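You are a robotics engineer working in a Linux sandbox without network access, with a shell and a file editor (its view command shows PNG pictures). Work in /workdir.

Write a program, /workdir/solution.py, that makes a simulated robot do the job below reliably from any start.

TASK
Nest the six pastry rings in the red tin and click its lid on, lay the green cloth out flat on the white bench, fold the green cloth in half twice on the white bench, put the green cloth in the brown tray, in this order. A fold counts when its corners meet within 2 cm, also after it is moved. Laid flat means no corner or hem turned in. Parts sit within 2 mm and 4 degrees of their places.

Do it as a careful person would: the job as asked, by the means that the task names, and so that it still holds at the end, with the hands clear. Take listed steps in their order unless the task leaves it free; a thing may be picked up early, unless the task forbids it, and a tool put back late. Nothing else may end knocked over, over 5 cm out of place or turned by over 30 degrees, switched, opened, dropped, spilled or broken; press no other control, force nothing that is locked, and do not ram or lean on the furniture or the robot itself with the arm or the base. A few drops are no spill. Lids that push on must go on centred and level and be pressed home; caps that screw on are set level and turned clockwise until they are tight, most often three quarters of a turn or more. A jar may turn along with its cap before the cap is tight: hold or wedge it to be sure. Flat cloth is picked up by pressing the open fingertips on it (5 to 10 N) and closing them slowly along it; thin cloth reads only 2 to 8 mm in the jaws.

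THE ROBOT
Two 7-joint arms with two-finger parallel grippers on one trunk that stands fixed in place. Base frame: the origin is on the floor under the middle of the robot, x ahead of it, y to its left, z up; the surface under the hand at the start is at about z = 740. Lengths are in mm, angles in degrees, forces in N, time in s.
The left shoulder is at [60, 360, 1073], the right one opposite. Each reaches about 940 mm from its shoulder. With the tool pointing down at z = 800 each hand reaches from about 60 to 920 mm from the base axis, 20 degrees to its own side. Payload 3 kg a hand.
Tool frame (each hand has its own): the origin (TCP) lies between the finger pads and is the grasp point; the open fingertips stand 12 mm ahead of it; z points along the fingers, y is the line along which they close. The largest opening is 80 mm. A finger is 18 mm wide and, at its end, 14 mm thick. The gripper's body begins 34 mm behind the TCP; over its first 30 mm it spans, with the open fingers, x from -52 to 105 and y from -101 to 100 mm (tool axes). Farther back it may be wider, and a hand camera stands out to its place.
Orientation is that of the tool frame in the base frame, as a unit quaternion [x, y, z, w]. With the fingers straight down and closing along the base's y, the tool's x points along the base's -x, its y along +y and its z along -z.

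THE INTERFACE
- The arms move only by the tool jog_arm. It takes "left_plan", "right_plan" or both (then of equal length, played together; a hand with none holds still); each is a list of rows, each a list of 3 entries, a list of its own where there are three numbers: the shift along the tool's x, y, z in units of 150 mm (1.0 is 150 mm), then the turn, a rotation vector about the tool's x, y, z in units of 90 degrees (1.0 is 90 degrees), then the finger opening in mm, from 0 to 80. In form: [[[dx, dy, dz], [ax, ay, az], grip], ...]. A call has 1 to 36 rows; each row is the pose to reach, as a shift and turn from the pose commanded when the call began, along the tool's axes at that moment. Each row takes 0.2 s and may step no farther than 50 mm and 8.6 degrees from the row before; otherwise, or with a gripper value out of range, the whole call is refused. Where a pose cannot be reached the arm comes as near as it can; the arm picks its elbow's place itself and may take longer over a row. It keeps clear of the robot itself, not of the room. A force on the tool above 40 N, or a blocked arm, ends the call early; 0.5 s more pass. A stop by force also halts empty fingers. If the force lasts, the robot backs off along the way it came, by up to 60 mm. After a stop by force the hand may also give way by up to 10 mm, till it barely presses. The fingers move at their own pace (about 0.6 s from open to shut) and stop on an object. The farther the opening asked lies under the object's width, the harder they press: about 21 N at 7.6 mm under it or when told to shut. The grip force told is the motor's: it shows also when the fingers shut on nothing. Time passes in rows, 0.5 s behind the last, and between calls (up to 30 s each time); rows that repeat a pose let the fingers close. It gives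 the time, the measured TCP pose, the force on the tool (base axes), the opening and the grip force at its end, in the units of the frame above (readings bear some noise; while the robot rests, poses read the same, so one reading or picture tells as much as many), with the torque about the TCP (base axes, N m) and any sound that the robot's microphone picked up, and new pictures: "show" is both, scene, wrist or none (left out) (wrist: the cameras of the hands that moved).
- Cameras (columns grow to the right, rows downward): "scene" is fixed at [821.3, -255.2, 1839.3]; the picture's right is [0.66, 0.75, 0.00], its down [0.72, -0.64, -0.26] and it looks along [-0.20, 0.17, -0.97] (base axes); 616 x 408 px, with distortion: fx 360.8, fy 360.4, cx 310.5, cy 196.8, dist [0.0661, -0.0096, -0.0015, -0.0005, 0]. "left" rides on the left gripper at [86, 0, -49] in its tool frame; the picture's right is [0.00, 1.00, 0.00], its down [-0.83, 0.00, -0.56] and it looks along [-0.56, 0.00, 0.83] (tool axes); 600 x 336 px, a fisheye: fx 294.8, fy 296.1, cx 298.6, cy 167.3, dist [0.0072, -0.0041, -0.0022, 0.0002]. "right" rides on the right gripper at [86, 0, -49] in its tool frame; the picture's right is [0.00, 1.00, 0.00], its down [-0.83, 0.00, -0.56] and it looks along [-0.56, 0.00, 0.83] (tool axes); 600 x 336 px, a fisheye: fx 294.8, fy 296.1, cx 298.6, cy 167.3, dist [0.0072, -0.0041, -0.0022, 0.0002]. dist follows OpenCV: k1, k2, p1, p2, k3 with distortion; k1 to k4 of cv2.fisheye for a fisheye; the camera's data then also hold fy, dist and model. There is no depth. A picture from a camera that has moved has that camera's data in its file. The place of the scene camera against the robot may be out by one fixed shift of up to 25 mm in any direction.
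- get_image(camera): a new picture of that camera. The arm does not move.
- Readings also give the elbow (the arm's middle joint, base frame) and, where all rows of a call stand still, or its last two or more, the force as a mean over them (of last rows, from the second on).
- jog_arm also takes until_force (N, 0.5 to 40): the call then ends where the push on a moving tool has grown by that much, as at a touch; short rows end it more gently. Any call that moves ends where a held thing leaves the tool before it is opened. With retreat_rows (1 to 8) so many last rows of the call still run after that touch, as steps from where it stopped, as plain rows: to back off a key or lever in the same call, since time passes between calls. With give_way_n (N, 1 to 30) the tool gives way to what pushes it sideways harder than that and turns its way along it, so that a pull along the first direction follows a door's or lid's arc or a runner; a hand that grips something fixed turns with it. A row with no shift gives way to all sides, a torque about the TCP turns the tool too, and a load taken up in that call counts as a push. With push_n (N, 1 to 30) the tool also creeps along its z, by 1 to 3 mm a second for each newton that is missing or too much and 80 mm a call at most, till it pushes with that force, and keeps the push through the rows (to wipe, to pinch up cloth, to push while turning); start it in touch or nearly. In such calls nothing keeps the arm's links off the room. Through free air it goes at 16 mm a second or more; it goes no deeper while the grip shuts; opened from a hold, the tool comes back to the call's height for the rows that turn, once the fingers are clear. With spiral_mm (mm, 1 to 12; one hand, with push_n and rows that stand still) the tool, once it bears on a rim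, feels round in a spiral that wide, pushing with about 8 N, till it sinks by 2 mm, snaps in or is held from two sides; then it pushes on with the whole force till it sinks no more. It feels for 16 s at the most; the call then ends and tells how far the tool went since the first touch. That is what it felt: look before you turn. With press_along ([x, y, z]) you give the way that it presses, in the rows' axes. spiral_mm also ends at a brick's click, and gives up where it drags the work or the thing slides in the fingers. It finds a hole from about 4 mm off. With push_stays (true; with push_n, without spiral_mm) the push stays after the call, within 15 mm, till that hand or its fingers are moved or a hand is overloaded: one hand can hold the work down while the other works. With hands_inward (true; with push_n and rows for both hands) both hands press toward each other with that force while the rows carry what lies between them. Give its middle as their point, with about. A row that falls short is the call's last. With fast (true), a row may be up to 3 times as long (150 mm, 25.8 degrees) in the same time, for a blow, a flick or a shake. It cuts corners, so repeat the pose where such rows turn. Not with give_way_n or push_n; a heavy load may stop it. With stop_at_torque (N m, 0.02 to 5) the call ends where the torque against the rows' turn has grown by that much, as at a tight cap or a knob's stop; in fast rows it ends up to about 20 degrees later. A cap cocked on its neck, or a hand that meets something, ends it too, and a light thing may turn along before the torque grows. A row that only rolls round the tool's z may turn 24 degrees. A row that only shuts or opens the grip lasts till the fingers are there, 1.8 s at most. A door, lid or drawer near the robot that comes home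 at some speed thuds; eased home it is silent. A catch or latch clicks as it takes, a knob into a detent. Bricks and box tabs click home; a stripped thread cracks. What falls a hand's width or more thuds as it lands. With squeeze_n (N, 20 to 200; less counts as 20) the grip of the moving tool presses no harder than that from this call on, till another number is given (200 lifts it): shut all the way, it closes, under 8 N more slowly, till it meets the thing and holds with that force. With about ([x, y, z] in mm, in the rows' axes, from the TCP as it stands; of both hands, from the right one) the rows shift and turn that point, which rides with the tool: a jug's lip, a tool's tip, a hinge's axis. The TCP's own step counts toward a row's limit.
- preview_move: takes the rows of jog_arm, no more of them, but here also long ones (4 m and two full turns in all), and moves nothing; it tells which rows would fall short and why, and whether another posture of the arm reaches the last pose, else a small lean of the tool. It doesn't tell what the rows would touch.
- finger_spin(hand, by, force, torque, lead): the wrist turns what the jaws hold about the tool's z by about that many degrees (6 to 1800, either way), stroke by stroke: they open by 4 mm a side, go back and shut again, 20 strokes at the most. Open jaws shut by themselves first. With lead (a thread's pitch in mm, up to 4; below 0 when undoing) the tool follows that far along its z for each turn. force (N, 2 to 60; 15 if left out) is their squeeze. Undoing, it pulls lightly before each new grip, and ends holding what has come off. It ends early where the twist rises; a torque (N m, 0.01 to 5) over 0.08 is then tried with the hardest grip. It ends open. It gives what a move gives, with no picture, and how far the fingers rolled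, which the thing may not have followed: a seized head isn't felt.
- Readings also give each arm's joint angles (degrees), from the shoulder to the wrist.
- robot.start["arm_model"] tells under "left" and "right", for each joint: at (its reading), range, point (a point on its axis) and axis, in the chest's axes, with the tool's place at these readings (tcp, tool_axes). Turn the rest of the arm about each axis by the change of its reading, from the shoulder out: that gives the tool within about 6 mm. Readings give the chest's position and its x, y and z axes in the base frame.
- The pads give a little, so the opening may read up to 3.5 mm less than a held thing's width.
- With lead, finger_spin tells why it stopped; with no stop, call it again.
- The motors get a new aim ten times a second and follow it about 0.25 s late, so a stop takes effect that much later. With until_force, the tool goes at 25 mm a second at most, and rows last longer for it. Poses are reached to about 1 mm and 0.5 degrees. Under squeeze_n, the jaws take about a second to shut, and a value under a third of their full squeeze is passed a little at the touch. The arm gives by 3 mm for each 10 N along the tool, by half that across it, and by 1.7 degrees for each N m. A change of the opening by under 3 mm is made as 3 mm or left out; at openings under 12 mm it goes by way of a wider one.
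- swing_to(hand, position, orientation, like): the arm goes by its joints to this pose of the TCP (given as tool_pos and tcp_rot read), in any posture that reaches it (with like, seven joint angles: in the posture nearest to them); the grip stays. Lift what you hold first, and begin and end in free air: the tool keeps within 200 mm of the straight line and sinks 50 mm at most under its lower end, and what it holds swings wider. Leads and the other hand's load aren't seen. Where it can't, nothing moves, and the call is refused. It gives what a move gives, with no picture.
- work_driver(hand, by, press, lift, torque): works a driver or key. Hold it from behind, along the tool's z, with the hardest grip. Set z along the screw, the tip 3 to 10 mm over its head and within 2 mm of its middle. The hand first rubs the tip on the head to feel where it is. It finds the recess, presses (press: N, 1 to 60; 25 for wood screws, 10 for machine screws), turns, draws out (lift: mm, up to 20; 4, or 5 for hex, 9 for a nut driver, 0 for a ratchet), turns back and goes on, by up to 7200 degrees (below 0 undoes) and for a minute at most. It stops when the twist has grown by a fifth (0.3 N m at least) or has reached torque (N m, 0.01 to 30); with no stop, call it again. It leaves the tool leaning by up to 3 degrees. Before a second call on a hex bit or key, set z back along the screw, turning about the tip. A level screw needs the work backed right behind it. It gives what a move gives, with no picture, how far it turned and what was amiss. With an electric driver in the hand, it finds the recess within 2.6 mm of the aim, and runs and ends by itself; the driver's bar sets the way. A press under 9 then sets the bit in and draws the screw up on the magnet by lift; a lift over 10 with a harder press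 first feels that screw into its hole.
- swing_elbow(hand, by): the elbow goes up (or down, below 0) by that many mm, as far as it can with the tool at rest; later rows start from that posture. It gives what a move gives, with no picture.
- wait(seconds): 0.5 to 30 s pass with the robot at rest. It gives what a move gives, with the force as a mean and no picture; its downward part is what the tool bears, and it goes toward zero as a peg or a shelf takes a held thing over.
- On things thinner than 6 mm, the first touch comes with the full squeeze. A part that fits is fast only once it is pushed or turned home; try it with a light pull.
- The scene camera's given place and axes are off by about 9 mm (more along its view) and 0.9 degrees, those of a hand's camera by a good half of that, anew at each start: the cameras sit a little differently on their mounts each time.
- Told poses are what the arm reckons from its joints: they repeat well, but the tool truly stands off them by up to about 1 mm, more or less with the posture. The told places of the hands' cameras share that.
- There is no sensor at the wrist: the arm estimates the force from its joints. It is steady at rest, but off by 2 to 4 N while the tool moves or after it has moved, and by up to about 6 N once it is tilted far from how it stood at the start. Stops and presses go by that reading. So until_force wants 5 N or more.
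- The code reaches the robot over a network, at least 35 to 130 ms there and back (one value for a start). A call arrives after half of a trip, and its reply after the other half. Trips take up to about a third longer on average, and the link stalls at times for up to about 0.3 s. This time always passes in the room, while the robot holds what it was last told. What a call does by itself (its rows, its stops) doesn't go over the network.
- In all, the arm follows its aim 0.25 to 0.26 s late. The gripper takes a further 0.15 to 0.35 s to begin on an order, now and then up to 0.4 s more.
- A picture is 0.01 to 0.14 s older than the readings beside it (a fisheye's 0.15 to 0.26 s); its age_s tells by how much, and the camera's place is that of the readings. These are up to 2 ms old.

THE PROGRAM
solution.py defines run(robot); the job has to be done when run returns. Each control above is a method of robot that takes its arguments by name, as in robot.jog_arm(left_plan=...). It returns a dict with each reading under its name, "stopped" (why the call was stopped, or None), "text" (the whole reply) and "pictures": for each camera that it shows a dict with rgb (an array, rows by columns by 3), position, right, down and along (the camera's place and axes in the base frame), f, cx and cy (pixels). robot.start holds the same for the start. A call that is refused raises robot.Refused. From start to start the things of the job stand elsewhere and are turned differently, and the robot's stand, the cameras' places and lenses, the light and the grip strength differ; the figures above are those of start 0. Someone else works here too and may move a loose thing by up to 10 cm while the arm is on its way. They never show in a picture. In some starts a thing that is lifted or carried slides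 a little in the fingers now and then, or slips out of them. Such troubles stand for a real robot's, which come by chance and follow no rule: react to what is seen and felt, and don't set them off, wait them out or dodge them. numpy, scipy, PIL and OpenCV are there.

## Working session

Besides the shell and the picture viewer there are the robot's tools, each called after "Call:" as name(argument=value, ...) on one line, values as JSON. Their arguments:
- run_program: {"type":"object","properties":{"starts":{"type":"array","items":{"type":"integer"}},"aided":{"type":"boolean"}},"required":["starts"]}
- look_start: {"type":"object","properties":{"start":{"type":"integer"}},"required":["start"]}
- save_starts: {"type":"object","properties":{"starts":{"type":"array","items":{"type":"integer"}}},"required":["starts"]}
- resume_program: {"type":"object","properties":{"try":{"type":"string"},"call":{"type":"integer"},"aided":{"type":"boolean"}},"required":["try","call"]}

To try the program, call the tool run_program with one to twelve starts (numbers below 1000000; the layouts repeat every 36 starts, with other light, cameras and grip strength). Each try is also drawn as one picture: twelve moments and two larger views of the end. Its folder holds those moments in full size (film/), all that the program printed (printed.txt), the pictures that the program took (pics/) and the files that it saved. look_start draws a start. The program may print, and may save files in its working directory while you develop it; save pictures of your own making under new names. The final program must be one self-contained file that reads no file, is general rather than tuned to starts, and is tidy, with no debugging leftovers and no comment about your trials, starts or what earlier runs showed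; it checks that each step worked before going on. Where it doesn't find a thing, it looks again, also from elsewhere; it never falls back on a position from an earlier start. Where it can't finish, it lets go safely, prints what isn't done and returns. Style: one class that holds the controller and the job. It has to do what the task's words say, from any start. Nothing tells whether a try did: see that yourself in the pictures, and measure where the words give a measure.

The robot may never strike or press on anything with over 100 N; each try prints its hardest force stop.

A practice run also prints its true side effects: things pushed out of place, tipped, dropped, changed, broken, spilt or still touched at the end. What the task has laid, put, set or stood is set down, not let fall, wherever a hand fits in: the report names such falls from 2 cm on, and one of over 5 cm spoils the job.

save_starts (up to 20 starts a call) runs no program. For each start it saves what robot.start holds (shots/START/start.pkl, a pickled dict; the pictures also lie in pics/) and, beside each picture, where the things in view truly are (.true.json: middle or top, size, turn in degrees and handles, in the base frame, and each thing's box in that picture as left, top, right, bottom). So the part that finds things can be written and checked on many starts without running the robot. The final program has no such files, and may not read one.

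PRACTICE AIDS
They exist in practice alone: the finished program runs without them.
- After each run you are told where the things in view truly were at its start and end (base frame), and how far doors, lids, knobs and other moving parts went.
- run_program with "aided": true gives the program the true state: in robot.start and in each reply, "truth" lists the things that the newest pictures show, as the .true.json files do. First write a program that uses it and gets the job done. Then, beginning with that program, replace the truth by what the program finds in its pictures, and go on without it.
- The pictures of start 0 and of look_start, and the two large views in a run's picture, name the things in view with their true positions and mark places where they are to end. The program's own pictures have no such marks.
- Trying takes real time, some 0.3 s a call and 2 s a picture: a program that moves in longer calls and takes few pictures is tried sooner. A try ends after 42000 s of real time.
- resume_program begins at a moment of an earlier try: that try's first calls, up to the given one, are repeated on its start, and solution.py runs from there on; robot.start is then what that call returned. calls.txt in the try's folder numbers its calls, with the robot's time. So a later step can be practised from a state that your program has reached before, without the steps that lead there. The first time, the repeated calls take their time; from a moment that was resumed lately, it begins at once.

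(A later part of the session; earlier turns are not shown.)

```bash
cd /workdir && cat src/70_fold.py src/80_job.py src/90_run.py dev/g0.py dev/g5.py
```

```text
    # ------------------------------------------------------------ folding and stowing the cloth

    def end_poses(self, tips, line, depths=None):
        """Poses on the bench at the corners of an end of the cloth, which lies ahead of this line."""
        return {hand: self.corner_pose(hand, SimpleNamespace(tip=tips[hand], inward=inward(line, hand)),
                                       depths[hand] if depths else CORNER_DEPTH) for hand in HANDS}

    def hem_poses(self, tips, line, forward, inside):
        """Poses on the bench that close square to a hem, so far ahead of it and so far inside its ends."""
        return {hand: pose_at(tips[hand] + forward * direction(line - 90) + inside * inward(line, hand, 90),
                              PRESS_Z, line - 90 - SIDE[hand] * 90, -8) for hand in HANDS}

    def can_fold(self, points):
        """Whether the flat cloth lies so that both hands can take its left end."""
        tips, line = rear_corners(points, 0.0)
        return np.linalg.norm(tips[LEFT] - tips[RIGHT]) < BREADTH + 40 and all(
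            self.slack(hand, pose) > 0 and self.is_free(pose[:2]) for hand, pose in self.end_poses(tips, line).items())

    def take_end(self, points):
        """Pinches the left end of the flat cloth at both corners and lifts it a little.

        Gives the hands' span, and how far from its tip each holds its corner.
        """
        def seen(shot):
            return corner_near(shot, tips[shot.hand], inward(line, shot.hand), 30).tip

        tips, line = rear_corners(points, 0.0)
        tips = {hand: seen(shot) for hand, shot in self.hover(self.end_poses(tips, line), points, CORNER_OPENING).items()}
        line, depths = pair_between(tips[LEFT], tips[RIGHT], line).line, dict.fromkeys(HANDS, CORNER_DEPTH)
        poses = self.end_poses(tips, line)
        with suppress(Failed):
            self.pinch(poses)
        for hand in HANDS:
            if hand not in self.holding():
                tip = seen(self.look_from(hand, raised(poses[hand], 840), z=840))
                depths[hand] = self.pinch_corner(hand, SimpleNamespace(tip=tip, inward=inward(line, hand)), CORNER_GRIPS[1:])
        grasp = self.as_held(Pair(0, 0, 0, line, 0, 45.0, 45.0))
        self.carry_cloth(ahead(grasp._replace(span=grasp.span - 5), 15, PRESS_Z + 60), speed=100)
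        return grasp.span - 5, depths

    def fold_first(self, points):
        """Hangs the flat cloth from its left end, lays the other end down and brings the held one over it.

        The held corners stay the same side up throughout, so that they come to lie flat.  The upper
        layer is set a little toward the robot, as it will take the shorter way round the second fold.
        """
        span, depths = self.take_end(points)
        farther = max(self.near_edge - 420, 0)          # farther off, the arms keep apart only more to the right
        hem = Pair(590 + farther, 155 - 1.2 * farther, 0.0, 0.0, span)
        hang, half = LENGTH - 42, LENGTH / 2
        self.carry_cloth(ahead(hem, -75, BENCH_Z + hang + 45), speed=170, dwell=5)
        self.carry_cloth(ahead(hem, -75, BENCH_Z + hang + 23), ahead(hem, 90, BENCH_Z + hang - 44),
                         ahead(hem, half + 20, BENCH_Z + hang - half + 30), speed=120, dwell=3)
        tips = {hand: ahead(hem, -35, 0)[:2] - BREADTH / 2 * inward(hem.line, hand, 90) for hand in HANDS}

        def seen(hand, reach):
            return corner_near(self.shoot(hand), tips[hand], inward(hem.line, hand), reach, BENCH_Z + 3).tip

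        def approach(*steps, **options):
            line = pair_between(tips[LEFT], tips[RIGHT], hem.line).line
            forward = direction(line - 90)
            poses = self.end_poses({hand: tips[hand] + 3 * forward - 7 * direction(line) for hand in HANDS}, line, depths)
            apart = (poses[LEFT] - poses[RIGHT])[:2]
            excess = max(0.0, np.linalg.norm(apart) - hem.span - 1) * unit(apart)
            paths = {hand: [shifted(pose, np.r_[distance * forward - SIDE[hand] * excess / 2, height, -SIDE[hand] * toe])
                            for distance, height, toe in steps] for hand, pose in poses.items()}
            self.check_hold(HANDS, self.move({hand: [self.lean(hand, pose) if pose[2] > 810 else pose for pose in path]
                                              for hand, path in paths.items()}, **options))

        error, run = seen(RIGHT, 80) - tips[RIGHT], half - INSET - 5
        tips = {hand: tips[hand] + error for hand in HANDS}
        approach((run, run + 5, 45), (run / 2, run / 2 + 12, 22), (15, 38, 0), speed=100, dwell=3)
        tips = {hand: seen(hand, 70) for hand in HANDS}
        approach((2, 26, 0), (0, 13, 0), speed=50, dwell=1)
        approach((0, 10, 0), dwell=1)
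        self.cloth = np.array(ahead(hem, half / 2 - 35, 0)[:2])
        self.smooth_corners(LAYER, 8)

    def seen_ends(self, shots, tips, line, way, reach):
        """The corners of the folded cloth's near (1) or far (-1) side; the right one, on the first crease, stands higher."""
        found = {}
        for hand, shot in shots.items():
            with suppress(Failed):
                found[hand] = corner_near(shot, tips[hand], inward(line, hand, 90 - 45 * way), reach,
                                          BENCH_Z + (3 if hand == LEFT else 8)).tip
        if not found:
            raise Failed("the corners of the cloth are not where they should be")
        shift = np.mean([found[hand] - tips[hand] for hand in found], axis=0)
        return {hand: found.get(hand, tips[hand] + shift) for hand in HANDS}

    def far_side(self, points):
        """The far corners of the folded cloth, and the heading of the line between them."""
        tips, line = rear_corners(points, 270.0)
        return {hand: tips[OTHER[hand]] for hand in HANDS}, line - 180

    def fold_second(self, points):
        """Turns the far half of the halved cloth over onto the near half, like a page, and irons its hem open."""
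        (far, line), base = self.far_side(points), rear_corners(points, 90.0)[0]
        line = heading(sum(far[hand] - base[hand] for hand in HANDS)) + 90
        back = direction(line + 90)
        shots = self.hover(self.hem_poses(far, line, -48, 18), points, 64.0)
        taking = self.hem_poses(self.seen_ends(shots, far, line, -1, 25), line, -48, 18)
        self.pinch(taking, dict.fromkeys(HANDS, back))
        start = {hand: self.pose(hand)[:2] for hand in HANDS}
        for steps in (((0.15, 34), (0.5, 72), (0.8, 44)), ((0.97, 24),), ((1.0, 20),)):
            ends = self.hem_poses(base, line, 78, 16)
            self.check_hold(HANDS, self.move(
                {hand: [pose_at(start[hand] + share * (end[:2] - start[hand]), PRESS_Z + height, *end[3:])
                        for share, height in steps] for hand, end in ends.items()}, speed=80, dwell=3))
            if steps[-1][0] < 1:
                base = self.seen_ends({LEFT: self.shoot(LEFT)}, base, line, 1, 45)
        self.fingers(HANDS, 15, 30, 40, 40)
        self.lift_hands(HANDS, 50)
        for inside in (130, 85):
            self.iron(self.hem_poses(base, line, inside, 26), back)
        self.cloth = sum(base.values()) / 2 - BREADTH / 4 * back

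    def fold_cloth(self):
        """Spreads the cloth and folds it twice, anew if a fold turns out badly; gives its outline."""
        folds = 0
        while self.state["clock"] < PATIENCE + 200:
            try:
                points = self.see_cloth() if folds else self.spread()
                if folds and not lies_folded(points, folds):
                    folds = 0
                elif folds == 2:
                    return points
                else:
                    (self.fold_second if folds else self.fold_first)(points)
                    folds += 1
            except Failed:
                if self.state["clock"] > PATIENCE:
                    raise
                self.put_down()
        raise Failed("the folds do not come out even")

    def scoop(self, tip, line):
        """With the right hand, pins the folded cloth near its closed corner and pushes the far crease up against the pin."""
        back, opening, pitches = direction(line + 90), 46.0, (4.0, 15.0)

        def pin(pose, gap):
            return pose[:3] + tool_axes(pose) @ [0, max(gap, 4) / 2, TIP]

        def over(tip):
            return pose_at(tip + (SCOOP_PIN[0] - opening / 2) * back + SCOOP_PIN[1] * direction(line), PRESS_Z, line)

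        self.grip[RIGHT] = opening
        shot = self.look_from(RIGHT, self.lean(RIGHT, raised(over(tip), 840)))
        tip = corner_near(shot, tip, inward(line, RIGHT, 135), 30, BENCH_Z + 8).tip
        self.touch_down({RIGHT: turned(over(tip), direction(line), pitches[0])})
        here, plan = self.pose(RIGHT), []
        gaps = [opening] * 3 + [*np.linspace(opening, 0, 13), 0.0, 0.0]
        for gap, before in zip(gaps, [opening] + gaps):
            pose = turned(here, direction(line), np.interp(gap, [6, opening], pitches[::-1]) - pitches[0])
            plan.append(self.rows(RIGHT, [shifted(pose, pin(here, opening) - pin(pose, before))])[0][:2] + [float(gap)])
        self.jog({RIGHT: plan}, push_n=10)
        self.grip[RIGHT] = 0.0
        self.check_hold([RIGHT], not self.state["stopped"])

    def draw_in(self, points):
        """Takes the folded cloth at its closed corner, where all layers hang together, and draws it over the tray's rim."""
        tips, line = self.far_side(points)
        self.scoop(tips[RIGHT], line)
        start = self.pose(RIGHT)[:2]
        end = self.tray.middle + closed_corner(self.tray.axis)
        for steps in (((0.03, 70), (0.4, 70)), ((0.7, 66), (0.9, 40), (1.0, 15))):
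            path = [self.lean(RIGHT, pose_at(start + share * (end - start), PRESS_Z + height, self.tray.axis))
                    for share, height in steps]
            self.check_hold([RIGHT], self.go(RIGHT, *path, speed=70))
        self.cloth = self.tray.middle

    def free_right_hand(self):
        self.fingers([RIGHT], 14, 26, 26)
        self.go(RIGHT, shifted(self.pose(RIGHT), np.r_[10 * direction(self.tray.axis - 90), 8]), speed=40)
        self.lift_hands([RIGHT])

    def stow(self, points):
        """Sets the tray corner to corner with the folded cloth and draws that into it."""
        for _ in range(5):
            middle, line = fit_rectangle(points).middle, self.far_side(points)[1]
            if max(depth_in(self.tray.corners, xy) for xy in points) < 0:
                self.slide_tray(middle + 3.4 * closed_corner(line), line)
                points = self.see_cloth()
            with suppress(Failed):
                self.draw_in(points)
            self.free_right_hand()
            points = self.see_cloth(330, TRAY_FLOOR_Z + 5)
            if not measures(fit_rectangle(points, snap=0), LENGTH / 2 - 9, BREADTH / 2, 30):
                break
            if min(depth_in(self.tray.corners, xy) for xy in points) > 3:
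                return
        raise Failed("the cloth does not come to lie neatly in the tray")

    def cloth_to_tray(self):
        """Folds the cloth and puts it in the tray; begins again if it comes undone on the way."""
        for _ in range(2):
            with suppress(Failed):
                return self.stow(self.fold_cloth())
            self.slide_tray(*self.tray_home)
        return self.stow(self.fold_cloth())

    # ------------------------------------------------------------ the job

    def let_go(self):
        """Sets down whatever the hands hold."""
        for hand in HANDS:
            self.put_aside(hand)
        if self.work is not None:
            self.put_down()

    def do(self):
        """Does the job, puts the tray and the tin back, and prints what is not done."""
        steps = (("nesting the rings and closing the tin", self.fill_tin),
                 ("making room for the cloth", self.make_room),
                 ("folding the cloth and putting it in the tray", self.cloth_to_tray),
                 ("putting the tray back", lambda: self.slide_tray(*self.tray_home)),
                 ("putting the tin back", lambda: self.slide_tin(self.tin_home)))
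        for name, step in steps:
            try:
                step()
            except Failed as failure:
                print(f"Not done: {name}, because {failure}.")
                with suppress(Failed):
                    self.let_go()
                if self.tray_home is None:
                    print("Not done: folding the cloth and putting it in the tray.")
                    break
        for hand in HANDS:
            with suppress(Failed):
                self.park(hand)


def run(robot):
    Job(robot).do()
def corner_views(s,tag,hand,tip,yaw0,views):
    s.park(OTHER[hand]); s.grip[hand]=80.; ns=[]
    for dy,tilt,z,d in views:
        yaw=yaw0+dy; m=s.bearing(hand,tip)-SIDE[hand]*45; yaw=m+wrap(yaw-m)
        p=pose_at(tip,z,yaw,tilt); p[:2]-=(tool_axes(p)@CAMERA)[:2]+d*direction(yaw)
        if s.slack(hand,p)<5: ns.append(0); continue
        ns.append(s.look_from(hand,p,z=808).n)
    s.go(hand,s.lean(hand,raised(s.pose(hand),860)))
    s.log('VIEWS',tag,hand,ns,tip,round(yaw0))
def stack(s):
    o=oc(s); d=np.linalg.norm(o[:,None]-o,axis=2); r=o[np.argsort(o[:,2])]
    k=[[round(q[0]-r[0,0]),round(q[1]-r[0,1]),round(q[2]-BENCH_Z)] for q in o]
    return f"{k} at {r[0,:2].round()} nn {np.sort(d,axis=1)[:,1].max():.0f} all {d.max():.0f} top {s.T['cloth']['top_z']-BENCH_Z:.0f}".replace(', ',',')
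def pairs(s):
    o=oc(s); d=np.linalg.norm(o[:,None]-o,axis=2)+np.eye(4)*999; a=int(np.argmax(o[:,0])); b=int(np.argmin(o[:,0])); out=[]
    for i in (a,b):
        j=int(d[i].argmin()); lo,hi=sorted((i,j),key=lambda k:o[k,2]); out.append(f"{o[lo,:2].round()} T-L {(o[hi]-o[lo]).round()} own{lo}")
    return ' '.join(out)+f" nn {d.min(axis=1).max():.0f}"
def mark(s,*a):
    s.log('MARK',*a)
    if getattr(s,'loud',0): print(f"[{s.state['clock']:.0f}]",*a)
V2=[(0,-12,800,85),(0,25,815,10)]
def after(name,f):
    g=getattr(Dev,name)
    def h(s,*a,**k):
        r=g(s,*a,**k)
        if s.T: f(s,a,r)
        return r
    setattr(Dev,name,h)
def pat(s,hand,xy,yaw,f=10):
    s.grip[hand]=0.; p=s.pinch_pose(hand,xy,yaw); s.travel(hand,raised(p,PRESS_Z+40),z=PRESS_Z+40); s.touch_down({hand:p})
    s.fingers([hand],*[0]*6,push_n=f); s.lift_hands([hand],50); s.grip[hand]=40.
def f1(s,a,r):
    mark(s,'fold1',pairs(s)); o=oc(s); n=o[np.argsort(o[:,0])[:2]]; t=n[np.argmax(n[:,2])]
    if t[2]>749: pat(s,RIGHT,t[:2]+16*direction(-45),-45); mark(s,'fold1 pat',pairs(s))
_hp=Job.hem_poses
def hem_poses(s,tips,line,*a): s.hp=(tips,line); return _hp(s,tips,line,*a)
Job.hem_poses=hem_poses
def f2(s,a,r):
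    mark(s,'fold2',stack(s)); base,line=s.hp
    s.iron(s.hem_poses(base,line,60,26),direction(line+90)); mark(s,'fold2 iron3',stack(s))
    o=oc(s); t=o[np.argmax(o[:,2])]
    if t[2]>750: pat(s,LEFT,t[:2]+16*direction(line-135),line-135); mark(s,'fold2 pat',stack(s))
    o=oc(s); corner_views(s,'f2',LEFT,np.median(o[:,:2],axis=0),-45,V2)
def f3(s,a,r):
    mark(s,'stowed',stack(s)); o=oc(s); corner_views(s,'tray',LEFT,np.median(o[:,:2],axis=0),-45,[(0,25,830,10)])
after('spread',lambda s,a,r:(s.scene(),mark(s,'flat',own(s))))
after('fold_first',f1)
after('fold_second',f2)
after('iron',lambda s,a,r:len(a[0])==2 and s.log('  ironed',stack(s)))
after('seen_ends',lambda s,a,r:s.log('  ends',r[LEFT],r[RIGHT],G(s),stack(s)))
after('stow',f3)
after('make_room',lambda s,a,r:s.log('MOUNT',[np.round(s.mount[h],2).tolist() for h in HANDS]))
_lf=lies_folded
def lies_folded(p,n):
    r=_lf(p,n); log('   lies_folded',n,r,rs(fit_rectangle(p,snap=0))); return r
def whole(s):
    s.do(); s.scene()
    if s.T: mark(s,'end',stack(s)); print('end',stack(s))
def run(robot):
    s=Dev(robot); s.limit=1300; guarded(s,lambda:whole(s))
```

```bash
cd /workdir && for s in 3 44 68 38 52 36 43 45 57 49 65 55; do echo "== $s"; grep -h MARK runs/103_start$s/log.txt | cut -c1-260; done
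```

```text
== 3
[512s p56] MARK flat own [[453,292,741],[799,246,741],[765,-230,741],[415,-196,752]] nn 352 all 608 open 0.97 top 755
[572s p62] MARK fold1 [750. 221.] T-L [ -9. -10.   1.] own2 [406. 190.] T-L [5. 4. 7.] own3 nn 13
[647s p74] MARK fold2 [[5,4,5],[-5,4,9],[17,12,13],[0,0,1]] at [406. 190.] nn 16 all 24 top 17
[661s p76] MARK fold2 iron3 [[4,3,5],[-5,4,10],[17,11,14],[0,0,1]] at [411. 191.] nn 18 all 24 top 19
[670s p78] MARK fold2 pat [[5,4,5],[-5,4,10],[16,11,13],[0,0,1]] at [411. 191.] nn 15 all 23 top 19
[748s p88] MARK stowed [[3,1,9],[-5,-3,15],[16,-1,17],[0,0,5]] at [ 634. -100.] nn 15 all 21 top 22
[795s p94] MARK end [[1,-2,9],[-3,5,15],[0,-16,17],[0,0,5]] at [ 660. -377.] nn 16 all 21 top 22
== 44
[825s p72] MARK flat own [[681,255,744],[330,229,750],[343,-254,747],[683,-227,764]] nn 352 all 611 open 0.97 top 764
[904s p79] MARK fold1 [763. 175.] T-L [-18.   5.  15.] own3 [408. 202.] T-L [ 11. -14.  23.] own2 nn 29
[914s p81] MARK fold1 pat [763. 175.] T-L [-18.   5.  15.] own3 [412. 204.] T-L [ 7. -5. 10.] own2 nn 24
[990s p92] MARK fold2 [[7,2,11],[2,-5,10],[0,0,1],[6,-15,26]] at [383. 187.] nn 19 all 30 top 26
[1005s p94] MARK fold2 iron3 [[7,3,9],[2,-3,9],[0,0,1],[2,-12,20]] at [375. 182.] nn 14 all 23 top 20
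[1015s p96] MARK fold2 pat [[7,3,9],[2,-3,8],[0,0,1],[4,-11,17]] at [375. 182.] nn 12 all 20 top 20
[1088s p106] MARK stowed [[5,-3,15],[1,-6,15],[0,0,7],[2,-15,22]] at [625. -97.] nn 11 all 21 top 24
[1137s p112] MARK end [[-2,-5,15],[-6,-1,15],[0,0,7],[-15,-2,22]] at [ 561. -437.] nn 11 all 21 top 24
== 68
[655s p70] MARK flat own [[434,251,741],[780,233,751],[784,-247,746],[432,-241,741]] nn 352 all 609 open 0.98 top 753
[702s p76] MARK fold1 [771. 194.] T-L [-14.   2.  17.] own2 [420. 181.] T-L [8. 5. 2.] own3 nn 22
[785s p88] MARK fold2 [[3,2,2],[-14,1,2],[-16,-13,8],[0,0,1]] at [430. 175.] nn 15 all 25 top 22
[800s p90] MARK fold2 iron3 [[15,0,2],[0,0,1],[-2,-14,7],[13,-2,1]] at [421. 177.] nn 15 all 23 top 23
[877s p101] MARK stowed [[0,-1,7],[-17,-6,7],[-16,-16,14],[0,0,5]] at [ 662. -121.] nn 12 all 24 top 26
[922s p107] MARK end [[-2,0,7],[-8,17,8],[-16,14,16],[0,0,5]] at [ 709. -445.] nn 12 all 24 top 25
== 38
[584s p67] MARK flat own [[791,-272,747],[452,-234,739],[477,250,745],[828,212,749]] nn 353 all 609 open 0.94 top 756
[640s p73] MARK fold1 [799. 142.] T-L [-22.  -4.   5.] own0 [453. 118.] T-L [8. 1. 7.] own1 nn 23
[650s p75] MARK fold1 pat [799. 142.] T-L [-22.  -4.   5.] own0 [453. 118.] T-L [4. 3. 2.] own1 nn 23
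[721s p86] MARK fold2 [[4,8,12],[0,0,-1],[0,0,1],[1,2,2]] at [440. 115.] nn 12 all 16 top 15
[736s p88] MARK fold2 iron3 [[5,9,13],[0,0,1],[0,0,3],[1,3,3]] at [444. 116.] nn 12 all 16 top 15
[745s p90] MARK fold2 pat [[6,9,13],[0,0,1],[0,1,3],[2,3,3]] at [444. 116.] nn 12 all 16 top 15
[814s p100] MARK stowed [[7,-2,18],[0,0,8],[0,-1,10],[0,-2,11]] at [ 686. -162.] nn 10 all 12 top 20
[860s p106] MARK end [[-2,-8,19],[0,0,8],[-2,0,10],[-2,0,11]] at [ 809. -376.] nn 11 all 14 top 19
== 52
[546s p62] MARK flat own [[787,-237,741],[437,-217,741],[443,272,741],[794,247,752]] nn 352 all 614 open 0.97 top 752
[617s p69] MARK fold1 [791. 212.] T-L [-24. -24.  29.] own0 [448. 184.] T-L [-9.  2.  4.] own2 nn 45
[626s p71] MARK fold1 pat [791. 212.] T-L [-24. -24.  29.] own0 [448. 185.] T-L [-10.   1.   4.] own2 nn 45
[703s p82] MARK fold2 [[1,9,7],[9,16,5],[16,12,4],[0,0,1]] at [435. 172.] nn 11 all 20 top 21
[717s p84] MARK fold2 iron3 [[1,9,7],[9,15,5],[16,12,4],[0,0,1]] at [435. 172.] nn 11 all 20 top 21
[794s p95] MARK stowed [[7,1,12],[10,18,11],[15,14,9],[0,0,5]] at [ 652. -120.] nn 10 all 21 top 26
[844s p101] MARK end [[1,-7,12],[18,-9,10],[14,-15,9],[0,0,5]] at [ 643. -414.] nn 10 all 21 top 26
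== 36
[646s p64] MARK flat own [[468,270,750],[819,270,741],[822,-216,744],[473,-208,745]] nn 351 all 601 open 0.97 top 750
[1128s p87] MARK flat own [[820,-224,755],[484,-208,741],[500,279,745],[849,257,747]] nn 350 all 596 open 0.98 top 756
== 43
[782s p75] MARK flat own [[808,230,742],[460,224,757],[446,-258,748],[798,-246,741]] nn 352 all 608 open 0.97 top 757
[888s p84] MARK flat own [[752,258,746],[413,215,760],[428,-252,744],[781,-230,741]] nn 354 all 604 open 0.95 top 760
== 45
[939s p80] MARK flat own [[794,262,746],[445,255,741],[449,-233,741],[793,-225,746]] nn 349 all 603 open 0.97 top 753
== 57
[834s p79] MARK flat own [[777,259,745],[425,249,747],[418,-225,748],[769,-226,741]] nn 352 all 603 open 0.96 top 752
[1108s p94] MARK flat own [[425,244,744],[776,238,745],[773,-254,741],[428,-233,753]] nn 351 all 608 open 0.97 top 753
[1149s p98] MARK flat own [[441,257,742],[782,246,744],[777,-243,741],[432,-231,753]] nn 345 all 602 open 0.97 top 753
[1218s p104] MARK fold1 [728. 168.] T-L [-9. 16. 10.] own1 [422. 140.] T-L [29. 15.  1.] own0 nn 33
[1227s p106] MARK fold1 pat [728. 168.] T-L [-9. 16. 10.] own1 [451. 156.] T-L [-29. -16.   2.] own3 nn 33
== 49
[700s p72] MARK flat own [[391,245,750],[738,232,748],[739,-259,743],[392,-237,752]] nn 348 all 613 open 0.97 top 753
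[1223s p103] MARK flat own [[357,-201,748],[705,-218,748],[727,272,743],[385,260,757]] nn 348 all 601 open 0.95 top 761
[1278s p109] MARK fold1 [718. 166.] T-L [11. -1.  1.] own2 [391. 134.] T-L [-15.  49.   1.] own3 nn 51
[1366s p122] MARK fold2 [[-16,51,3],[143,-47,23],[4,58,9],[0,0,2]] at [392. 129.] nn 152 all 188 top 23
[1381s p124] MARK fold2 iron3 [[-17,51,3],[143,-46,23],[3,60,8],[0,0,2]] at [396. 128.] nn 152 all 188 top 23
[1390s p126] MARK fold2 pat [[0,0,2],[160,-98,22],[21,9,8],[17,-51,2]] at [379. 179.] nn 152 all 189 top 22
== 65
[601s p62] MARK flat own [[738,317,745],[387,310,743],[387,-175,749],[738,-169,744]] nn 351 all 604 open 0.97 top 751
[689s p69] MARK fold1 [754. 191.] T-L [-13.  -1.   7.] own3 [398. 187.] T-L [ 24. -20.  31.] own2 nn 44
[698s p71] MARK fold1 pat [752. 192.] T-L [-13.  -1.   7.] own3 [397. 187.] T-L [ 27. -18.  21.] own2 nn 39
[770s p82] MARK fold2 [[18,-2,3],[2,-28,23],[0,0,1],[198,-140,7]] at [393. 180.] nn 226 all 243 top 37
[785s p84] MARK fold2 iron3 [[19,-3,3],[1,-28,23],[0,0,1],[193,-147,5]] at [396. 181.] nn 226 all 243 top 35
[795s p86] MARK fold2 pat [[21,3,6],[1,-33,18],[0,0,1],[192,-146,5]] at [396. 181.] nn 222 all 241 top 35
[1195s p110] MARK flat own [[781,-177,746],[435,-167,748],[430,320,741],[782,313,742]] nn 352 all 608 open 0.98 top 752
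[1235s p114] MARK flat own [[783,-165,746],[434,-157,748],[441,326,750],[782,325,742]] nn 349 all 598 open 0.96 top 759
[1297s p120] MARK fold1 [745. 210.] T-L [ -2. -33.  26.] own0 [413. 127.] T-L [  8. -10.   4.] own1 nn 42
== 55
[36s p11] MARK end [[0,0,1],[108,-58,1],[165,-90,1],[37,-214,1]] at [504.   6.] nn 171 all 217 top 71
```

```bash
cd /workdir && cat sl.py; python3 sl.py 103_start36 600 800 | cut -c1-220; python3 sl.py 103_start43 760 1000 | cut -c1-220
```

```text
import sys,re,glob
# sl.py RUN [from to] : compact spread log
for d in sorted(glob.glob(f'runs/{sys.argv[1]}*')):
    t0,t1=(int(sys.argv[2]),int(sys.argv[3])) if len(sys.argv)>2 else (0,9999)
    print('==',d); L=open(d+'/log.txt').read().split('\n'); out=[]; t=0; last=''
    for i,l in enumerate(L):
        m=re.match(r'\[(\d+)s p(\d+)\] (.*)',l)
        if not m: continue
        t=int(m[1]); b=m[3]
        if not t0<=t<=t1: continue
        if b.startswith('cloth_outline area'): last=f"p{m[2]} a{b.split()[2]}"
        elif b.startswith('choose_edge'): out.append(f"\n{t} {last} "+('none' if 'none' in b else re.sub(r'\.\d','',b[12:]).replace('  ',' ')))
        elif b.startswith('pinch'): out.append('g'+'/'.join(re.findall(r'gap ([\d.]+)',b)))
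        elif b.startswith('stretch') and 'FAILED' not in b: out.append('S'+b.split()[1])
        elif b.startswith('trail') and 'FAILED' not in b: out.append('t'+b.split()[1][0])
        elif 'FAILED' in b: out.append('<'+b.replace('FAILED ','')[:50]+'>')
        elif b.startswith('MARK'): out.append('\n'+b[:150])
        elif b.startswith('  !'): out.append('!'+re.sub(r'.*?(\d+ N|out of reach|heard.{0,12}|fell short|blocked|left the).*',r'\1',b)[:40])
    txt=' '.join(out).replace('!out of reach','!R').replace('the hands were held up','HELD').replace('a pinch missed the cloth','MISS').replace('the cloth slipped','SLIP')
    txt=re.sub(r'(!R )+','!R ',txt); lines=[]; prev=''; n=0
    for l in txt.split('\n'):
        key=re.sub(r'[\d.]+','',l).strip()
        if key==prev and 'MISS' in l: n+=1; continue
        if n: lines.append(f'  (x{n})'); n=0
        prev=key; lines.append(l)
    print('\n'.join(lines)+(f' (x{n})' if n else ''))
== runs/103_start36

MARK flat own [[468,270,750],[819,270,741],[822,-216,744],[473,-208,745]] nn 351 all 601 open 0.97 top 750 g2.2/2.3 !R <fold_first HELD> !R 
685 p67 a47 none g3.2 tl g6.2 tr g10.7 S514 !40 N
== runs/103_start43

MARK flat own [[808,230,742],[460,224,757],[446,-258,748],[798,-246,741]] nn 352 all 608 open 0.97 top 757 g2.9/0.0 !R <fold_first MISS> 
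827 p80 a164 [477 240] [ 443 -248] way -1 flaw 13  g2.9 g5.1 S432 
MARK flat own [[752,258,746],[413,215,760],[428,-252,744],[781,-230,741]] nn 354 all 604 open 0.95 top 760 g2.2/0.0 g11.2 !R <fold_first a corner of the cloth is not where it s> 
960 p89 a61 none g2.6 tl
```

```bash
cd /workdir && cat dev/dev.py dev/cd.py; cat src/20_cloth_vision.py
```

```text
import pickle, time, traceback
np.set_printoptions(precision=1, suppress=True, linewidth=220)
def log(*a):
    with open('log.txt','a') as f: print(*a,file=f)
def tname(n): return n.replace(' pastry ring','').replace('red tin lid','lid').replace('red tin','tin').replace('green cloth','cloth')
class Dev(Job):
    n=0
    def __init__(s,robot):
        super().__init__(robot); s.T={}; s.see(robot.start); s.t0=time.time()
    def see(s,r):
        for t in r.get('truth') or []: s.T[tname(t['name'])]=t
    def log(s,*a): log(f"[{s.state['clock']:.0f}s p{s.n}]",*a)
    def jog(s,plans,**o):
        super().jog(plans,**o)
        for l in s.state['text'].split('\n'):
            if not l.startswith(('left_','right_','chest','clock','left joints allow','right joints allow','stops so far')) and 'as much as was asked' not in l: s.log('  !',l[:200])
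    def shoot(s,hand):
        real=s.robot.get_image; box={}
        class P:
            def get_image(_,camera):
                box['r']=real(camera=camera); return box['r']
        rob=s.robot; s.robot=P()
        try: shot=super().shoot(hand)
        finally: s.robot=rob
        s.n+=1; s.see(box['r']); shot.n=s.n
        pickle.dump((box['r']['pictures'][hand],box['r'].get('truth'),dict(hand=hand,pose=shot.pose,gap=s.gap(hand),tint=s.tint[hand],mount=s.mount[hand])),open(f'p{s.n:03d}_{hand}.pkl','wb'))
        return shot
    def scene(s):
        r=s.robot.get_image(camera='scene'); s.n+=1; s.see(r)
        pickle.dump((r['pictures']['scene'],r.get('truth'),{}),open(f'p{s.n:03d}_scene.pkl','wb'))
def traced(name,show=lambda s,a,r:''):
    f=getattr(Job,name)
    def g(s,*a,**k):
        try: r=f(s,*a,**k)
        except Failed as e:
            s.log(name,'FAILED',e); raise
        s.log(name,*[x for x in a if isinstance(x,str)],show(s,a,r)); return r
    setattr(Dev,name,g)
def guarded(s,f):
    try: f()
    except Failed as e: s.log('FAILED',e); print('FAILED',e)
    except Exception: s.log(traceback.format_exc()); print(traceback.format_exc().strip().split("\n")[-1][:150])
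    s.log('END real',int(time.time()-s.t0))
def own(s):
    c=s.T.get('cloth')
    if not c: return ''
    o=np.array(c['own_corners']); d=np.linalg.norm(o[:,None]-o,axis=2); n=np.sort(d,axis=1)
    return f"own {[[int(round(v)) for v in p] for p in o]} nn {n[:,1].max():.0f} all {d.max():.0f} open {c['lies_open']} top {c['top_z']:.0f}".replace(', ',',')
def mapimg(s,shot,points=None):
    rgb=pickle.load(open(f'p{shot.n:03d}_{shot.hand}.pkl','rb'))[0]['rgb']
    im=map_of(shot,np.ascontiguousarray(rgb[...,::-1]))
    if points is not None:
        for c in find_corners(points): cv2.circle(im,tuple(int(v) for v in to_cells(c.tip)),4,(0,255,255),1)
    for p in (s.T.get('cloth') or {}).get('own_corners',[]): cv2.drawMarker(im,tuple(int(v) for v in to_cells(p)),(0,0,255),cv2.MARKER_CROSS,5,1)
    cv2.imwrite(f'm{shot.n:03d}.jpg',im[:400,130:650][::-1,::-1])
_shoot=Dev.shoot
def shoot(s,hand):
    s.last=_shoot(s,hand); return s.last
Dev.shoot=shoot
def rs(r): return f"mid {r.middle} ax {r.axis:.0f} L {r.lengths} B {r.breadths} rough {r.rough:.0f} blunt {r.blunt:.0f}"
def see_show(s,a,r):
    r=r[0]
    mapimg(s,s.last,r)
    if r is None: return 'none'
    return f"area {area(r)/1e3:.0f} "+' '.join(f"({c.tip[0]:.0f},{c.tip[1]:.0f} a{c.angle:.0f} b{c.blunt:.0f})" for c in find_corners(r))+'\n      '+rs(fit_rectangle(r))+'\n      '+own(s)
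traced('cloth_outline',see_show)
def G(s): return f"gaps {s.gap(LEFT)} {s.gap(RIGHT)}"
def F(s,h): return np.array(s.state[h+'_contact_force'])
_jog=Dev.jog
def jog(s,plans,**o):
    _jog(s,plans,**o)
    if 'push_n' in o and 'press_along' not in o and list(plans.values())[0][-1][2]==0: s.log('pinch',*[f"{x} {s.pose(x)} Fz {F(s,x)[2]:.0f} gap {s.gap(x)}" for x in plans])
Dev.jog=jog
traced('stretch',lambda s,a,r:f"{r:.0f} {G(s)} F {F(s,LEFT)} {F(s,RIGHT)}")
traced('trail',lambda s,a,r:f"{a[1]:.0f} gap {s.gap(a[0])}")
traced('lay',lambda s,a,r:f"{G(s)} {s.pose(LEFT)} {s.pose(RIGHT)}")
traced('slide_tin',lambda s,a,r:f"{s.places['tin']}")
traced('find_tray',lambda s,a,r:rs(s.tray)+f" true {s.T.get('brown tray',{}).get('centre')}")
traced('make_room',lambda s,a,r:f"work {s.work} near {s.near_edge:.0f} left {s.left_edge:.0f}")
traced('choose_edge',lambda s,a,r:'none' if r[0] is None else f"{r[0].corners[LEFT].tip} {r[0].corners[RIGHT].tip} way {r[0].way} flaw {r[0].flaw:.0f} {'OVER' if r[1] else ''}")
traced('open_corner',lambda s,a,r:f'{a[0].tip} {a[0].size:.0f}')
for _n in ('put_down','lay_by_diagonal','lay_by_edge','take_anywhere','fold_first','fold_second','stow','slide_tray','spread'): traced(_n)
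_seam=seam_contrast
def seam_contrast(shot,start,along):
    r=_seam(shot,start,along); log(f'   seam p{shot.n} {start} {heading(along):.0f} {r:.3f}'); return r
MOUNTS={27:([4.58,-3.06,6.69,.52,-.66,.04,.32],[-2.85,-2.75,8.06,-.21,.23,-.01,.33]),11:([.93,1.96,-12.39,-.07,.4,-.62,.09],[4.05,3.38,.16,-.43,.86,.04,.12])}
def resumed(robot,st=None,mount=None):
    s=Dev(robot); s.scene()
    s.mount={h:np.array(m,float) for h,m in zip(HANDS,mount or MOUNTS[st])}
    for h in HANDS: s.grip[h]=80. if s.gap(h)>12 else 0.
    b=s.T['white bench']['top']; s.near_edge=b[0]-340; s.left_edge=b[1]+610
    t=s.T.get('tin') or s.T['lid']; s.places={'tin':np.r_[t['centre'][:2],BENCH_Z]}; s.places['lid']=s.places['tin']; s.nested=[*RINGS,'lid']
    c=np.array(s.T['brown tray']['centre'][:2] if 'brown tray' in s.T else s.T['shift tray']['top'][:2]); s.tray_home=(np.array([b[0]-140,b[1]-400.]),0.)
    s.tray=SimpleNamespace(middle=c,axis=0.,corners=c+np.array([[-160,-125],[160,-125],[160,125],[-160,125.]]))
    s.work=np.array([max(s.near_edge+190,600),max(b[1]+30,0)],float); s.tin_home=np.array([s.near_edge+200,b[1]+250.]); s.cloth=np.array(s.T['cloth']['centre'][:2])
    return s
_carry=Job.move_pair
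def move_pair(s,*a,**k):
    r=_carry(s,*a,**k)
    if getattr(s,'verbose',0): s.scene(); s.log('  carry',np.array(a[-1][:5]),G(s),own(s))
    return r
Job.move_pair=move_pair
def J(s): return ' '.join(str([int(q) for q in s.state[h+'_joint angles']]).replace(' ','') for h in HANDS)
_cn=corner_near
def corner_near(shot,xy,way,reach,z=BENCH_Z+2):
    s=Dev.me
    try: r=_cn(shot,xy,way,reach,z)
    except Failed: mapimg(s,shot); log(f'   corner p{shot.n} {shot.hand} NOT FOUND near {xy}'); raise
    c=r; r=c.tip
    o=np.array((s.T.get('cloth') or {}).get('own_corners',[[0,0,0]])); o=o[np.argsort(np.linalg.norm(o[:,:2]-r,axis=1)+(o[:,2]>765)*99)]
    mapimg(s,shot); log(f'   corner p{shot.n} {shot.hand} {r} moved {r-xy} true-seen {o[0,:2]-r} z{o[0,2]:.0f} a{c.angle:.0f}'); return c
_init=Dev.__init__
def init(s,robot): _init(s,robot); Dev.me=s; s.stroke=8.; s.peel=12.; s.k1=(29.,54.); s.scoop_pitch=11.
Dev.__init__=init
def rel(s,line):
    o=oc(s); f=direction(line-90); l=direction(line); d=np.linalg.norm(o[:,None]-o,axis=2)
    return f"(v,u,z) {[[round((q-o[0])[:2]@f),round((q-o[0])[:2]@l),round(q[2])] for q in o]} nn {np.sort(d,axis=1)[:,1].max():.0f} all {d.max():.0f}".replace(', ',',')
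def side_views(s,xy,yaws,hand=LEFT):
    s.grip[hand]=80.
    for yaw in yaws:
        p=pose_at(np.array(xy)-25*direction(yaw),795,yaw); s.look_from(hand,p,z=800)
def oc(s): s.scene(); return np.array(s.T['cloth']['own_corners'])
def dbg(s):
    if getattr(s,'verbose',0): s.scene(); s.log('  at',s.pose(LEFT),s.pose(RIGHT),G(s),own(s))
    if getattr(s,'verbose',0)>1 and s.pose(LEFT)[2]<800: s.shoot(LEFT); s.shoot(RIGHT)
Job.dbg=dbg
_pinch=Job.pinch
def pinch(s,poses,ways=None):
    _pinch(s,poses,ways); s.dbg()
Job.pinch=pinch
def spread_rows(s,hand,openings,pitches,now_pitch,fw,pin):
    here=s.pose(hand); g0=max(s.gap(hand),4); out=[]
    for g,p in zip(openings,pitches):
        q=shifted(turned(here,across(fw),p-now_pitch),pin*fw*(max(g,4)-g0)/2)
        r=s.rows(hand,[q])[0]; r[2]=float(g); out.append(r)
    return out

_see=Job.see_cloth
def see_cloth(s,*a,**k):
    if s.state['clock']>getattr(s,'limit',1500): raise RuntimeError('dev time limit')
    return _see(s,*a,**k)
Job.see_cloth=see_cloth
MOUNTS[10]=[[-2.2, -0.43, -7.26, 0.24, -0.1, -0.14, 0.26], [3.31, -0.51, 7.36, 0.13, 0.21, -0.07, 0.35]]
def shake(s,hands,offsets):
    s.jog({h:s.rows(h,[shifted(s.pose(h),np.array(o,float)) for o in offsets]) for h in hands},fast=True)

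_td=Job.touch_down
def touch_down(s,poses):
    _td(s,poses); s.log('touch',*[f"{h} z {s.pose(h)[2]:.1f} Fz {F(s,h)[2]:.0f}" for h in poses])
Job.touch_down=touch_down


# ---------------------------------------------------------------- the cloth in pictures

def colour_map(shots, colour, z=BENCH_Z + 2):
    """The map cells that have a colour, and those that are seen at all."""
    seen = sum(map_of(shot, shot.visible, z) for shot in shots)
    coloured = sum(map_of(shot, colour_mask(shot, colour) * shot.visible, z) for shot in shots)
    mask = (coloured > np.maximum(0.5 * seen, 0.3)).astype(np.uint8)
    mask = cv2.morphologyEx(cv2.morphologyEx(mask, cv2.MORPH_OPEN, disc(3)), cv2.MORPH_CLOSE, disc(3))
    return mask, seen > 0.5


def border(mask):
    """The outline, anticlockwise in even steps, of a map's largest patch; None if that is small."""
    contours = cv2.findContours(mask, cv2.RETR_EXTERNAL, cv2.CHAIN_APPROX_NONE)[0]
    contour = max(contours, key=cv2.contourArea, default=None)
    if contour is None or cv2.contourArea(contour) * CELL ** 2 < 4000:
        return None
    points = to_bench(contour[:, 0])
    points = gaussian_filter1d(points, 1.2, axis=0, mode="wrap")
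    if area(points) < 0:
        points = points[::-1]
    closed = np.vstack([points, points[:1]])
    run = np.r_[0, np.cumsum(np.linalg.norm(np.diff(closed, axis=0), axis=1))]
    steps = np.arange(0, run[-1] - 1, CELL)
    points = np.c_[np.interp(steps, run, closed[:, 0]), np.interp(steps, run, closed[:, 1])]
    tangents = unit(np.roll(points, -2, axis=0) - np.roll(points, 2, axis=0))
    return points + 0.45 * CELL * tangents[:, ::-1] * [1, -1]


def cross(a, b):
    return a[..., 0] * b[..., 1] - a[..., 1] * b[..., 0]


def area(points):
    return cross(points, np.roll(points, -1, axis=0)).sum() / 2


def fit_line(points):
    """A point on the line through these points, and its direction from the first to the last."""
    middle = points.mean(axis=0)
    along = np.linalg.svd(points - middle)[2][0]
    return middle, along * np.sign((points[-1] - points[0]) @ along)


def meet(first, second):
    """Where two lines cross."""
    return first[0] + first[1] * cross(second[0] - first[0], second[1]) / cross(first[1], second[1])


def find_corners(points):
    """The jutting corners of an outline."""
    ahead, behind = (unit(np.roll(points, -step, axis=0) - points) for step in (14, -14))
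    angles = np.degrees(np.arctan2(cross(ahead, behind), (ahead * behind).sum(axis=1))) % 360
    corners = []
    for index in np.flatnonzero((angles < 135) & (angles == minimum_filter1d(angles, 29, mode="wrap"))):
        sides = [np.take(points, index + way * np.arange(3, 22), axis=0, mode="wrap") for way in (1, -1)]
        lines = [fit_line(side) for side in sides]
        angle = np.degrees(np.arccos(np.clip(lines[0][1] @ lines[1][1], -1, 1)))
        apex = meet(*lines) if 25 < angle < 150 else points[index]
        blunt = float(np.linalg.norm(apex - points[index]))
        rough = max(np.abs(cross(side - line[0], line[1])).max() for side, line in zip(sides, lines))
        corners.append(SimpleNamespace(
            tip=apex if blunt < 5 else points[index], angle=angle, blunt=blunt,
            inward=unit(ahead[index] + behind[index]), flaw=blunt + rough + abs(angle - 90) / 4))
    return corners


def nearest(points, places):
    """The points of an outline that are nearest to some places."""
    return points[np.linalg.norm(points - np.asarray(places)[..., None, :], axis=-1).argmin(axis=-1)]


def depth_in(points, xy):
    """How far a place lies inside an outline; below 0, outside."""
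    return cv2.pointPolygonTest(points.astype(np.float32), (float(xy[0]), float(xy[1])), True)


def fit_rectangle(points, snap=24.0):
    """The four straight sides that fit an outline; its corners go anticlockwise, a long side first.

    Where the outline has a sharp corner close by, that is taken.
    """
    box = cv2.boxPoints(cv2.minAreaRect(points.astype(np.float32))).astype(float)
    box = box if area(box) > 0 else box[::-1]
    box = np.roll(box, -int(np.linalg.norm(box[1] - box[0]) < np.linalg.norm(box[2] - box[1])), axis=0)
    lines = [fit_line(nearest(points, np.linspace(a, b, 40)[3:-3])) for a, b in zip(box, np.roll(box, -1, axis=0))]
    corners = box
    if all(cross(lines[i - 1][1], lines[i][1]) > 0.8 for i in range(4)):
        corners = np.array([meet(lines[i - 1], lines[i]) for i in range(4)])
    sharp = [corner for corner in find_corners(points) if abs(corner.angle - 90) < 20 and corner.blunt < 7]
    matches = [[corner.tip for corner in sharp if np.linalg.norm(corner.tip - xy) < snap] for xy in corners]
    corners = np.array([tips[0] if tips else xy for tips, xy in zip(matches, corners)])
    sides = np.roll(corners, -1, axis=0) - corners
    return SimpleNamespace(
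        corners=corners, middle=corners.mean(axis=0), axis=wrap(heading(sides[0] - sides[2]), 180),
        lengths=np.linalg.norm(sides[::2], axis=1), breadths=np.linalg.norm(sides[1::2], axis=1),
        rough=max(abs(depth_in(corners, xy)) for xy in points[::3]),
        blunt=np.linalg.norm(nearest(points, corners) - corners, axis=1).max())


def measures(rectangle, length, breadth, margin):
    """Whether an outline is a rectangle whose sides are this long, within a margin."""
    errors = np.r_[rectangle.lengths - length, rectangle.breadths - breadth]
    return max(*np.abs(errors), rectangle.rough, rectangle.blunt) < margin


def lies_flat(points):
    """Whether an outline is that of the whole cloth, with no corner or hem turned in."""
    rectangle = fit_rectangle(points)
    return area(points) > 0.945 * LENGTH * BREADTH and measures(rectangle, LENGTH, BREADTH, 21) and rectangle.blunt < 11


def lies_folded(points, folds):
    """Whether an outline is that of the cloth folded in half once or twice."""
    length, breadth = (BREADTH + 5, LENGTH / 2 - 12) if folds == 1 else (LENGTH / 2 - 9, BREADTH / 2 - 4)
    return measures(fit_rectangle(points, snap=0), length, breadth, 21)


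def ahead(pair, distance, z):
    """A pair shifted forward, square to its line, and set at a height."""
    x, y = np.array(pair[:2]) + distance * direction(pair.line - 90)
    return pair._replace(x=x, y=y, z=z)


def splay(span):
    """The tilt that keeps the wrists apart when the hands are this close."""
    return float(np.clip((span - 260) / 5, -12, 0))


def inward(line, hand, toe=45.0):
    """The way into the cloth from the corner that a hand holds, if the cloth lies ahead of this line."""
    return direction(line - 90 - SIDE[hand] * toe)


def rear_corners(points, line):
    """The corners of a rectangle's rear side, which runs along about this line, and that side's heading."""
    corners = fit_rectangle(points).corners
    tips = {hand: corners[np.argmin(corners @ inward(line, hand))] for hand in HANDS}
    return tips, pair_between(tips[LEFT], tips[RIGHT], line).line


def closed_corner(line):
    """From the middle of the twice folded cloth, which lies along this line, to where it is held."""
    return (BREADTH / 4 - SCOOP_PIN[0] + 5) * direction(line - 90) - (LENGTH / 4 - SCOOP_PIN[1]) * direction(line)


def corner_near(shot, xy, way, reach, z=BENCH_Z + 2):
    """The corner of the cloth that lies near a place and leads about this way into the cloth."""
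    points = border(colour_map([shot], "cloth", z)[0])
    corners = [corner for corner in ([] if points is None else find_corners(points))
               if corner.inward @ way > 0.85 and np.linalg.norm(corner.tip - xy) < reach]
    if not corners:
        raise Failed("a corner of the cloth is not where it should be")
    return min(corners, key=lambda corner: np.linalg.norm(corner.tip - xy))


def pair_between(left, right, line):
    """The pair with its fingertips on the bench at these places, along about this line."""
    return Pair(*(left + right) / 2, PRESS_Z, line + wrap(heading(left - right) - line), np.linalg.norm(left - right))


def corner_at(points, xy, way):
    """The corner of an outline near a place that leads about this way into it, or else its blunt end there."""
    corners = [corner for corner in find_corners(points)
               if corner.angle < 112 and corner.inward @ way > 0.6 and np.linalg.norm(corner.tip - xy) < 45]
    if corners:
        return min(corners, key=lambda corner: np.linalg.norm(corner.tip - xy))
    depth = next((depth for depth in range(-20, 200, 2) if depth_in(points, xy + depth * way) > 0), 200)
    return SimpleNamespace(tip=xy + (depth - 6) * way, inward=way, flaw=15 + abs(depth) / 2)


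def edge_between(points, corners):
    """An edge of the cloth with a corner for each hand; its way is -1 if the cloth lies ahead of its line, else 1."""
    left, right = sorted(corners, key=lambda corner: -corner.tip[1])
    return SimpleNamespace(
        corners={LEFT: left, RIGHT: right}, flaw=left.flaw + right.flaw,
        length=np.linalg.norm(left.tip - right.tip), line=heading(left.tip - right.tip),
        way=np.sign(cross(left.tip - right.tip, points.mean(axis=0) - right.tip)))


def long_edges(points):
    """The long edges of a cloth that lies nearly open."""
    box = fit_rectangle(points, snap=0).corners
    ways = unit(unit(np.roll(box, 1, axis=0) - box) + unit(np.roll(box, -1, axis=0) - box))
    corners = [corner_at(points, xy, way) for xy, way in zip(box, ways)]
    return [edge_between(points, corners[:2]), edge_between(points, corners[2:])]


def turned_corners(points, least):
    """Of a cloth that lies open otherwise, the corners of which at least this much is turned in or up."""
    rectangle = fit_rectangle(points)
    if area(points) < 0.86 * LENGTH * BREADTH or rectangle.lengths.min() < LENGTH - 45:
        return []
    return [SimpleNamespace(tip=tip, way=unit(tip - fold), size=np.linalg.norm(tip - fold))
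            for tip, fold in zip(rectangle.corners, nearest(points, rectangle.corners))
            if np.linalg.norm(tip - fold) > least and depth_in(points, tip) < 0]


def crossing_edges(points):
    """The long edges of a cloth that lies folded along its diagonal.

    Each runs from one of two peaks, past the notch between them, to the farther end of the fold.
    """
    hull = cv2.convexHull(points.astype(np.float32))[:, 0].astype(float)
    ends = np.array(max(combinations(hull, 2), key=lambda pair: np.linalg.norm(pair[1] - pair[0])))
    along = unit(ends[1] - ends[0])
    runs, heights = (points - ends.mean(axis=0)) @ along, np.abs(cross(along, points - ends[0]))
    depths = np.array([depth_in(hull, xy) for xy in points]) * (heights > 110) * (np.abs(runs) < 110)
    notch, edges = np.argmax(depths), []
    for end, side in ((ends[0], 1), (ends[1], -1)):
        tall = heights * (side * (runs - runs[notch]) >= 0 if depths[notch] > 8 else 1)
        peak = points[tall > tall.max() - 4].mean(axis=0)
        inner = points[np.linalg.norm(points - end, axis=1) < 60].mean(axis=0)
        edge = edge_between(points, [corner_at(points, peak, unit(unit(ends - peak).sum(axis=0))),
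                                     corner_at(points, end, unit(inner - end))])
        edge.notch, edge.onward = points[notch], unit(unit(end - points[notch]) + unit(points[notch] - peak))
        if tall.max() > 150 and edge.length > 380:
            edges.append(edge)
    return edges


def seam_contrast(shot, start, along):
    """How dark a line a picture shows on the cloth, from near a place on in about this direction."""
    steps, offsets = np.arange(0, 90, 2.0), np.arange(-22, 22.1, 1.0)
    contrasts = []
    for angle in np.arange(-12, 12.1, 1.5) + heading(along):
        xy = start + steps[:, None, None] * direction(angle) + offsets[:, None] * across(direction(angle))
        pixels = project(shot, np.dstack([xy, np.full(xy.shape[:2], BENCH_Z + 4)]))
        light = np.log(sample(shot.grey, pixels) + 1)
        cloth = sample(colour_mask(shot, "cloth") * shot.visible, pixels) > 0.9
        darkness = (light[:, :-8] + light[:, 8:]) / 2 - light[:, 4:-4]
        contrasts.append((darkness * cloth[:, :-8] * cloth[:, 8:]).mean(axis=0).max())
    return max(contrasts)


def has_moved(shot, points):
    """Whether a picture shows cloth well outside an earlier outline."""
    mask = colour_map([shot], "cloth")[0] & colour_map([shot], "cloth", BENCH_Z + 24)[0]
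    around = np.zeros_like(mask)
    cv2.circle(around, tuple(int(v) for v in to_cells(shot.pose)), int(260 / CELL), 1, -1)
    cv2.fillPoly(around, [to_cells(points).astype(np.int32)], 0)
    return cv2.morphologyEx(mask & around, cv2.MORPH_OPEN, disc(7)).sum() * CELL ** 2 > 1200


# ---------------------------------------------------------------- the bench and the tray in pictures

def bench_edge(shots, start, outward):
    """Where the bench ends, going from a place on it in a direction."""
    steps = np.arange(0, 560, CELL)
    xy = start + steps[:, None, None] * outward + np.arange(-150, 151, 10)[:, None] * across(outward)
    strength = np.zeros(len(steps) - 6)
    for shot in shots:
        pixels = project(shot, np.dstack([xy, np.full(xy.shape[:2], BENCH_Z)]))
        grey, chroma, seen = (sample(image, pixels) for image in (shot.grey, shot.chroma, shot.visible))
        change = (np.abs(grey[6:] - grey[:-6]) + np.abs(chroma[6:] - chroma[:-6])) / (grey[:-6] + 10)
        strength = np.maximum(strength, np.median(change * (seen[6:] * seen[:-6] > 0.9), axis=1))
    return start + steps[np.argmax(strength > min(0.7 * strength.max(), 0.3))] * outward


def detect_tray(shot):
    """The rectangle of the tray's rim, or None."""
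    mask = colour_map([shot], "brown", TRAY_RIM_Z)[0]
    _, labels, stats, _ = cv2.connectedComponentsWithStats(cv2.morphologyEx(mask, cv2.MORPH_CLOSE, disc(7)))
    for index in 1 + np.argsort(-stats[1:, cv2.CC_STAT_AREA])[:4]:
        points = border((labels == index).astype(np.uint8))
        if points is not None:
            rectangle = fit_rectangle(points, snap=0)
            if np.abs([rectangle.lengths - TRAY[0], rectangle.breadths - TRAY[1]]).max() < 22:
                rectangle.axis = 45 + wrap(rectangle.axis - 45, 180)
                return rectangle
    return None
```

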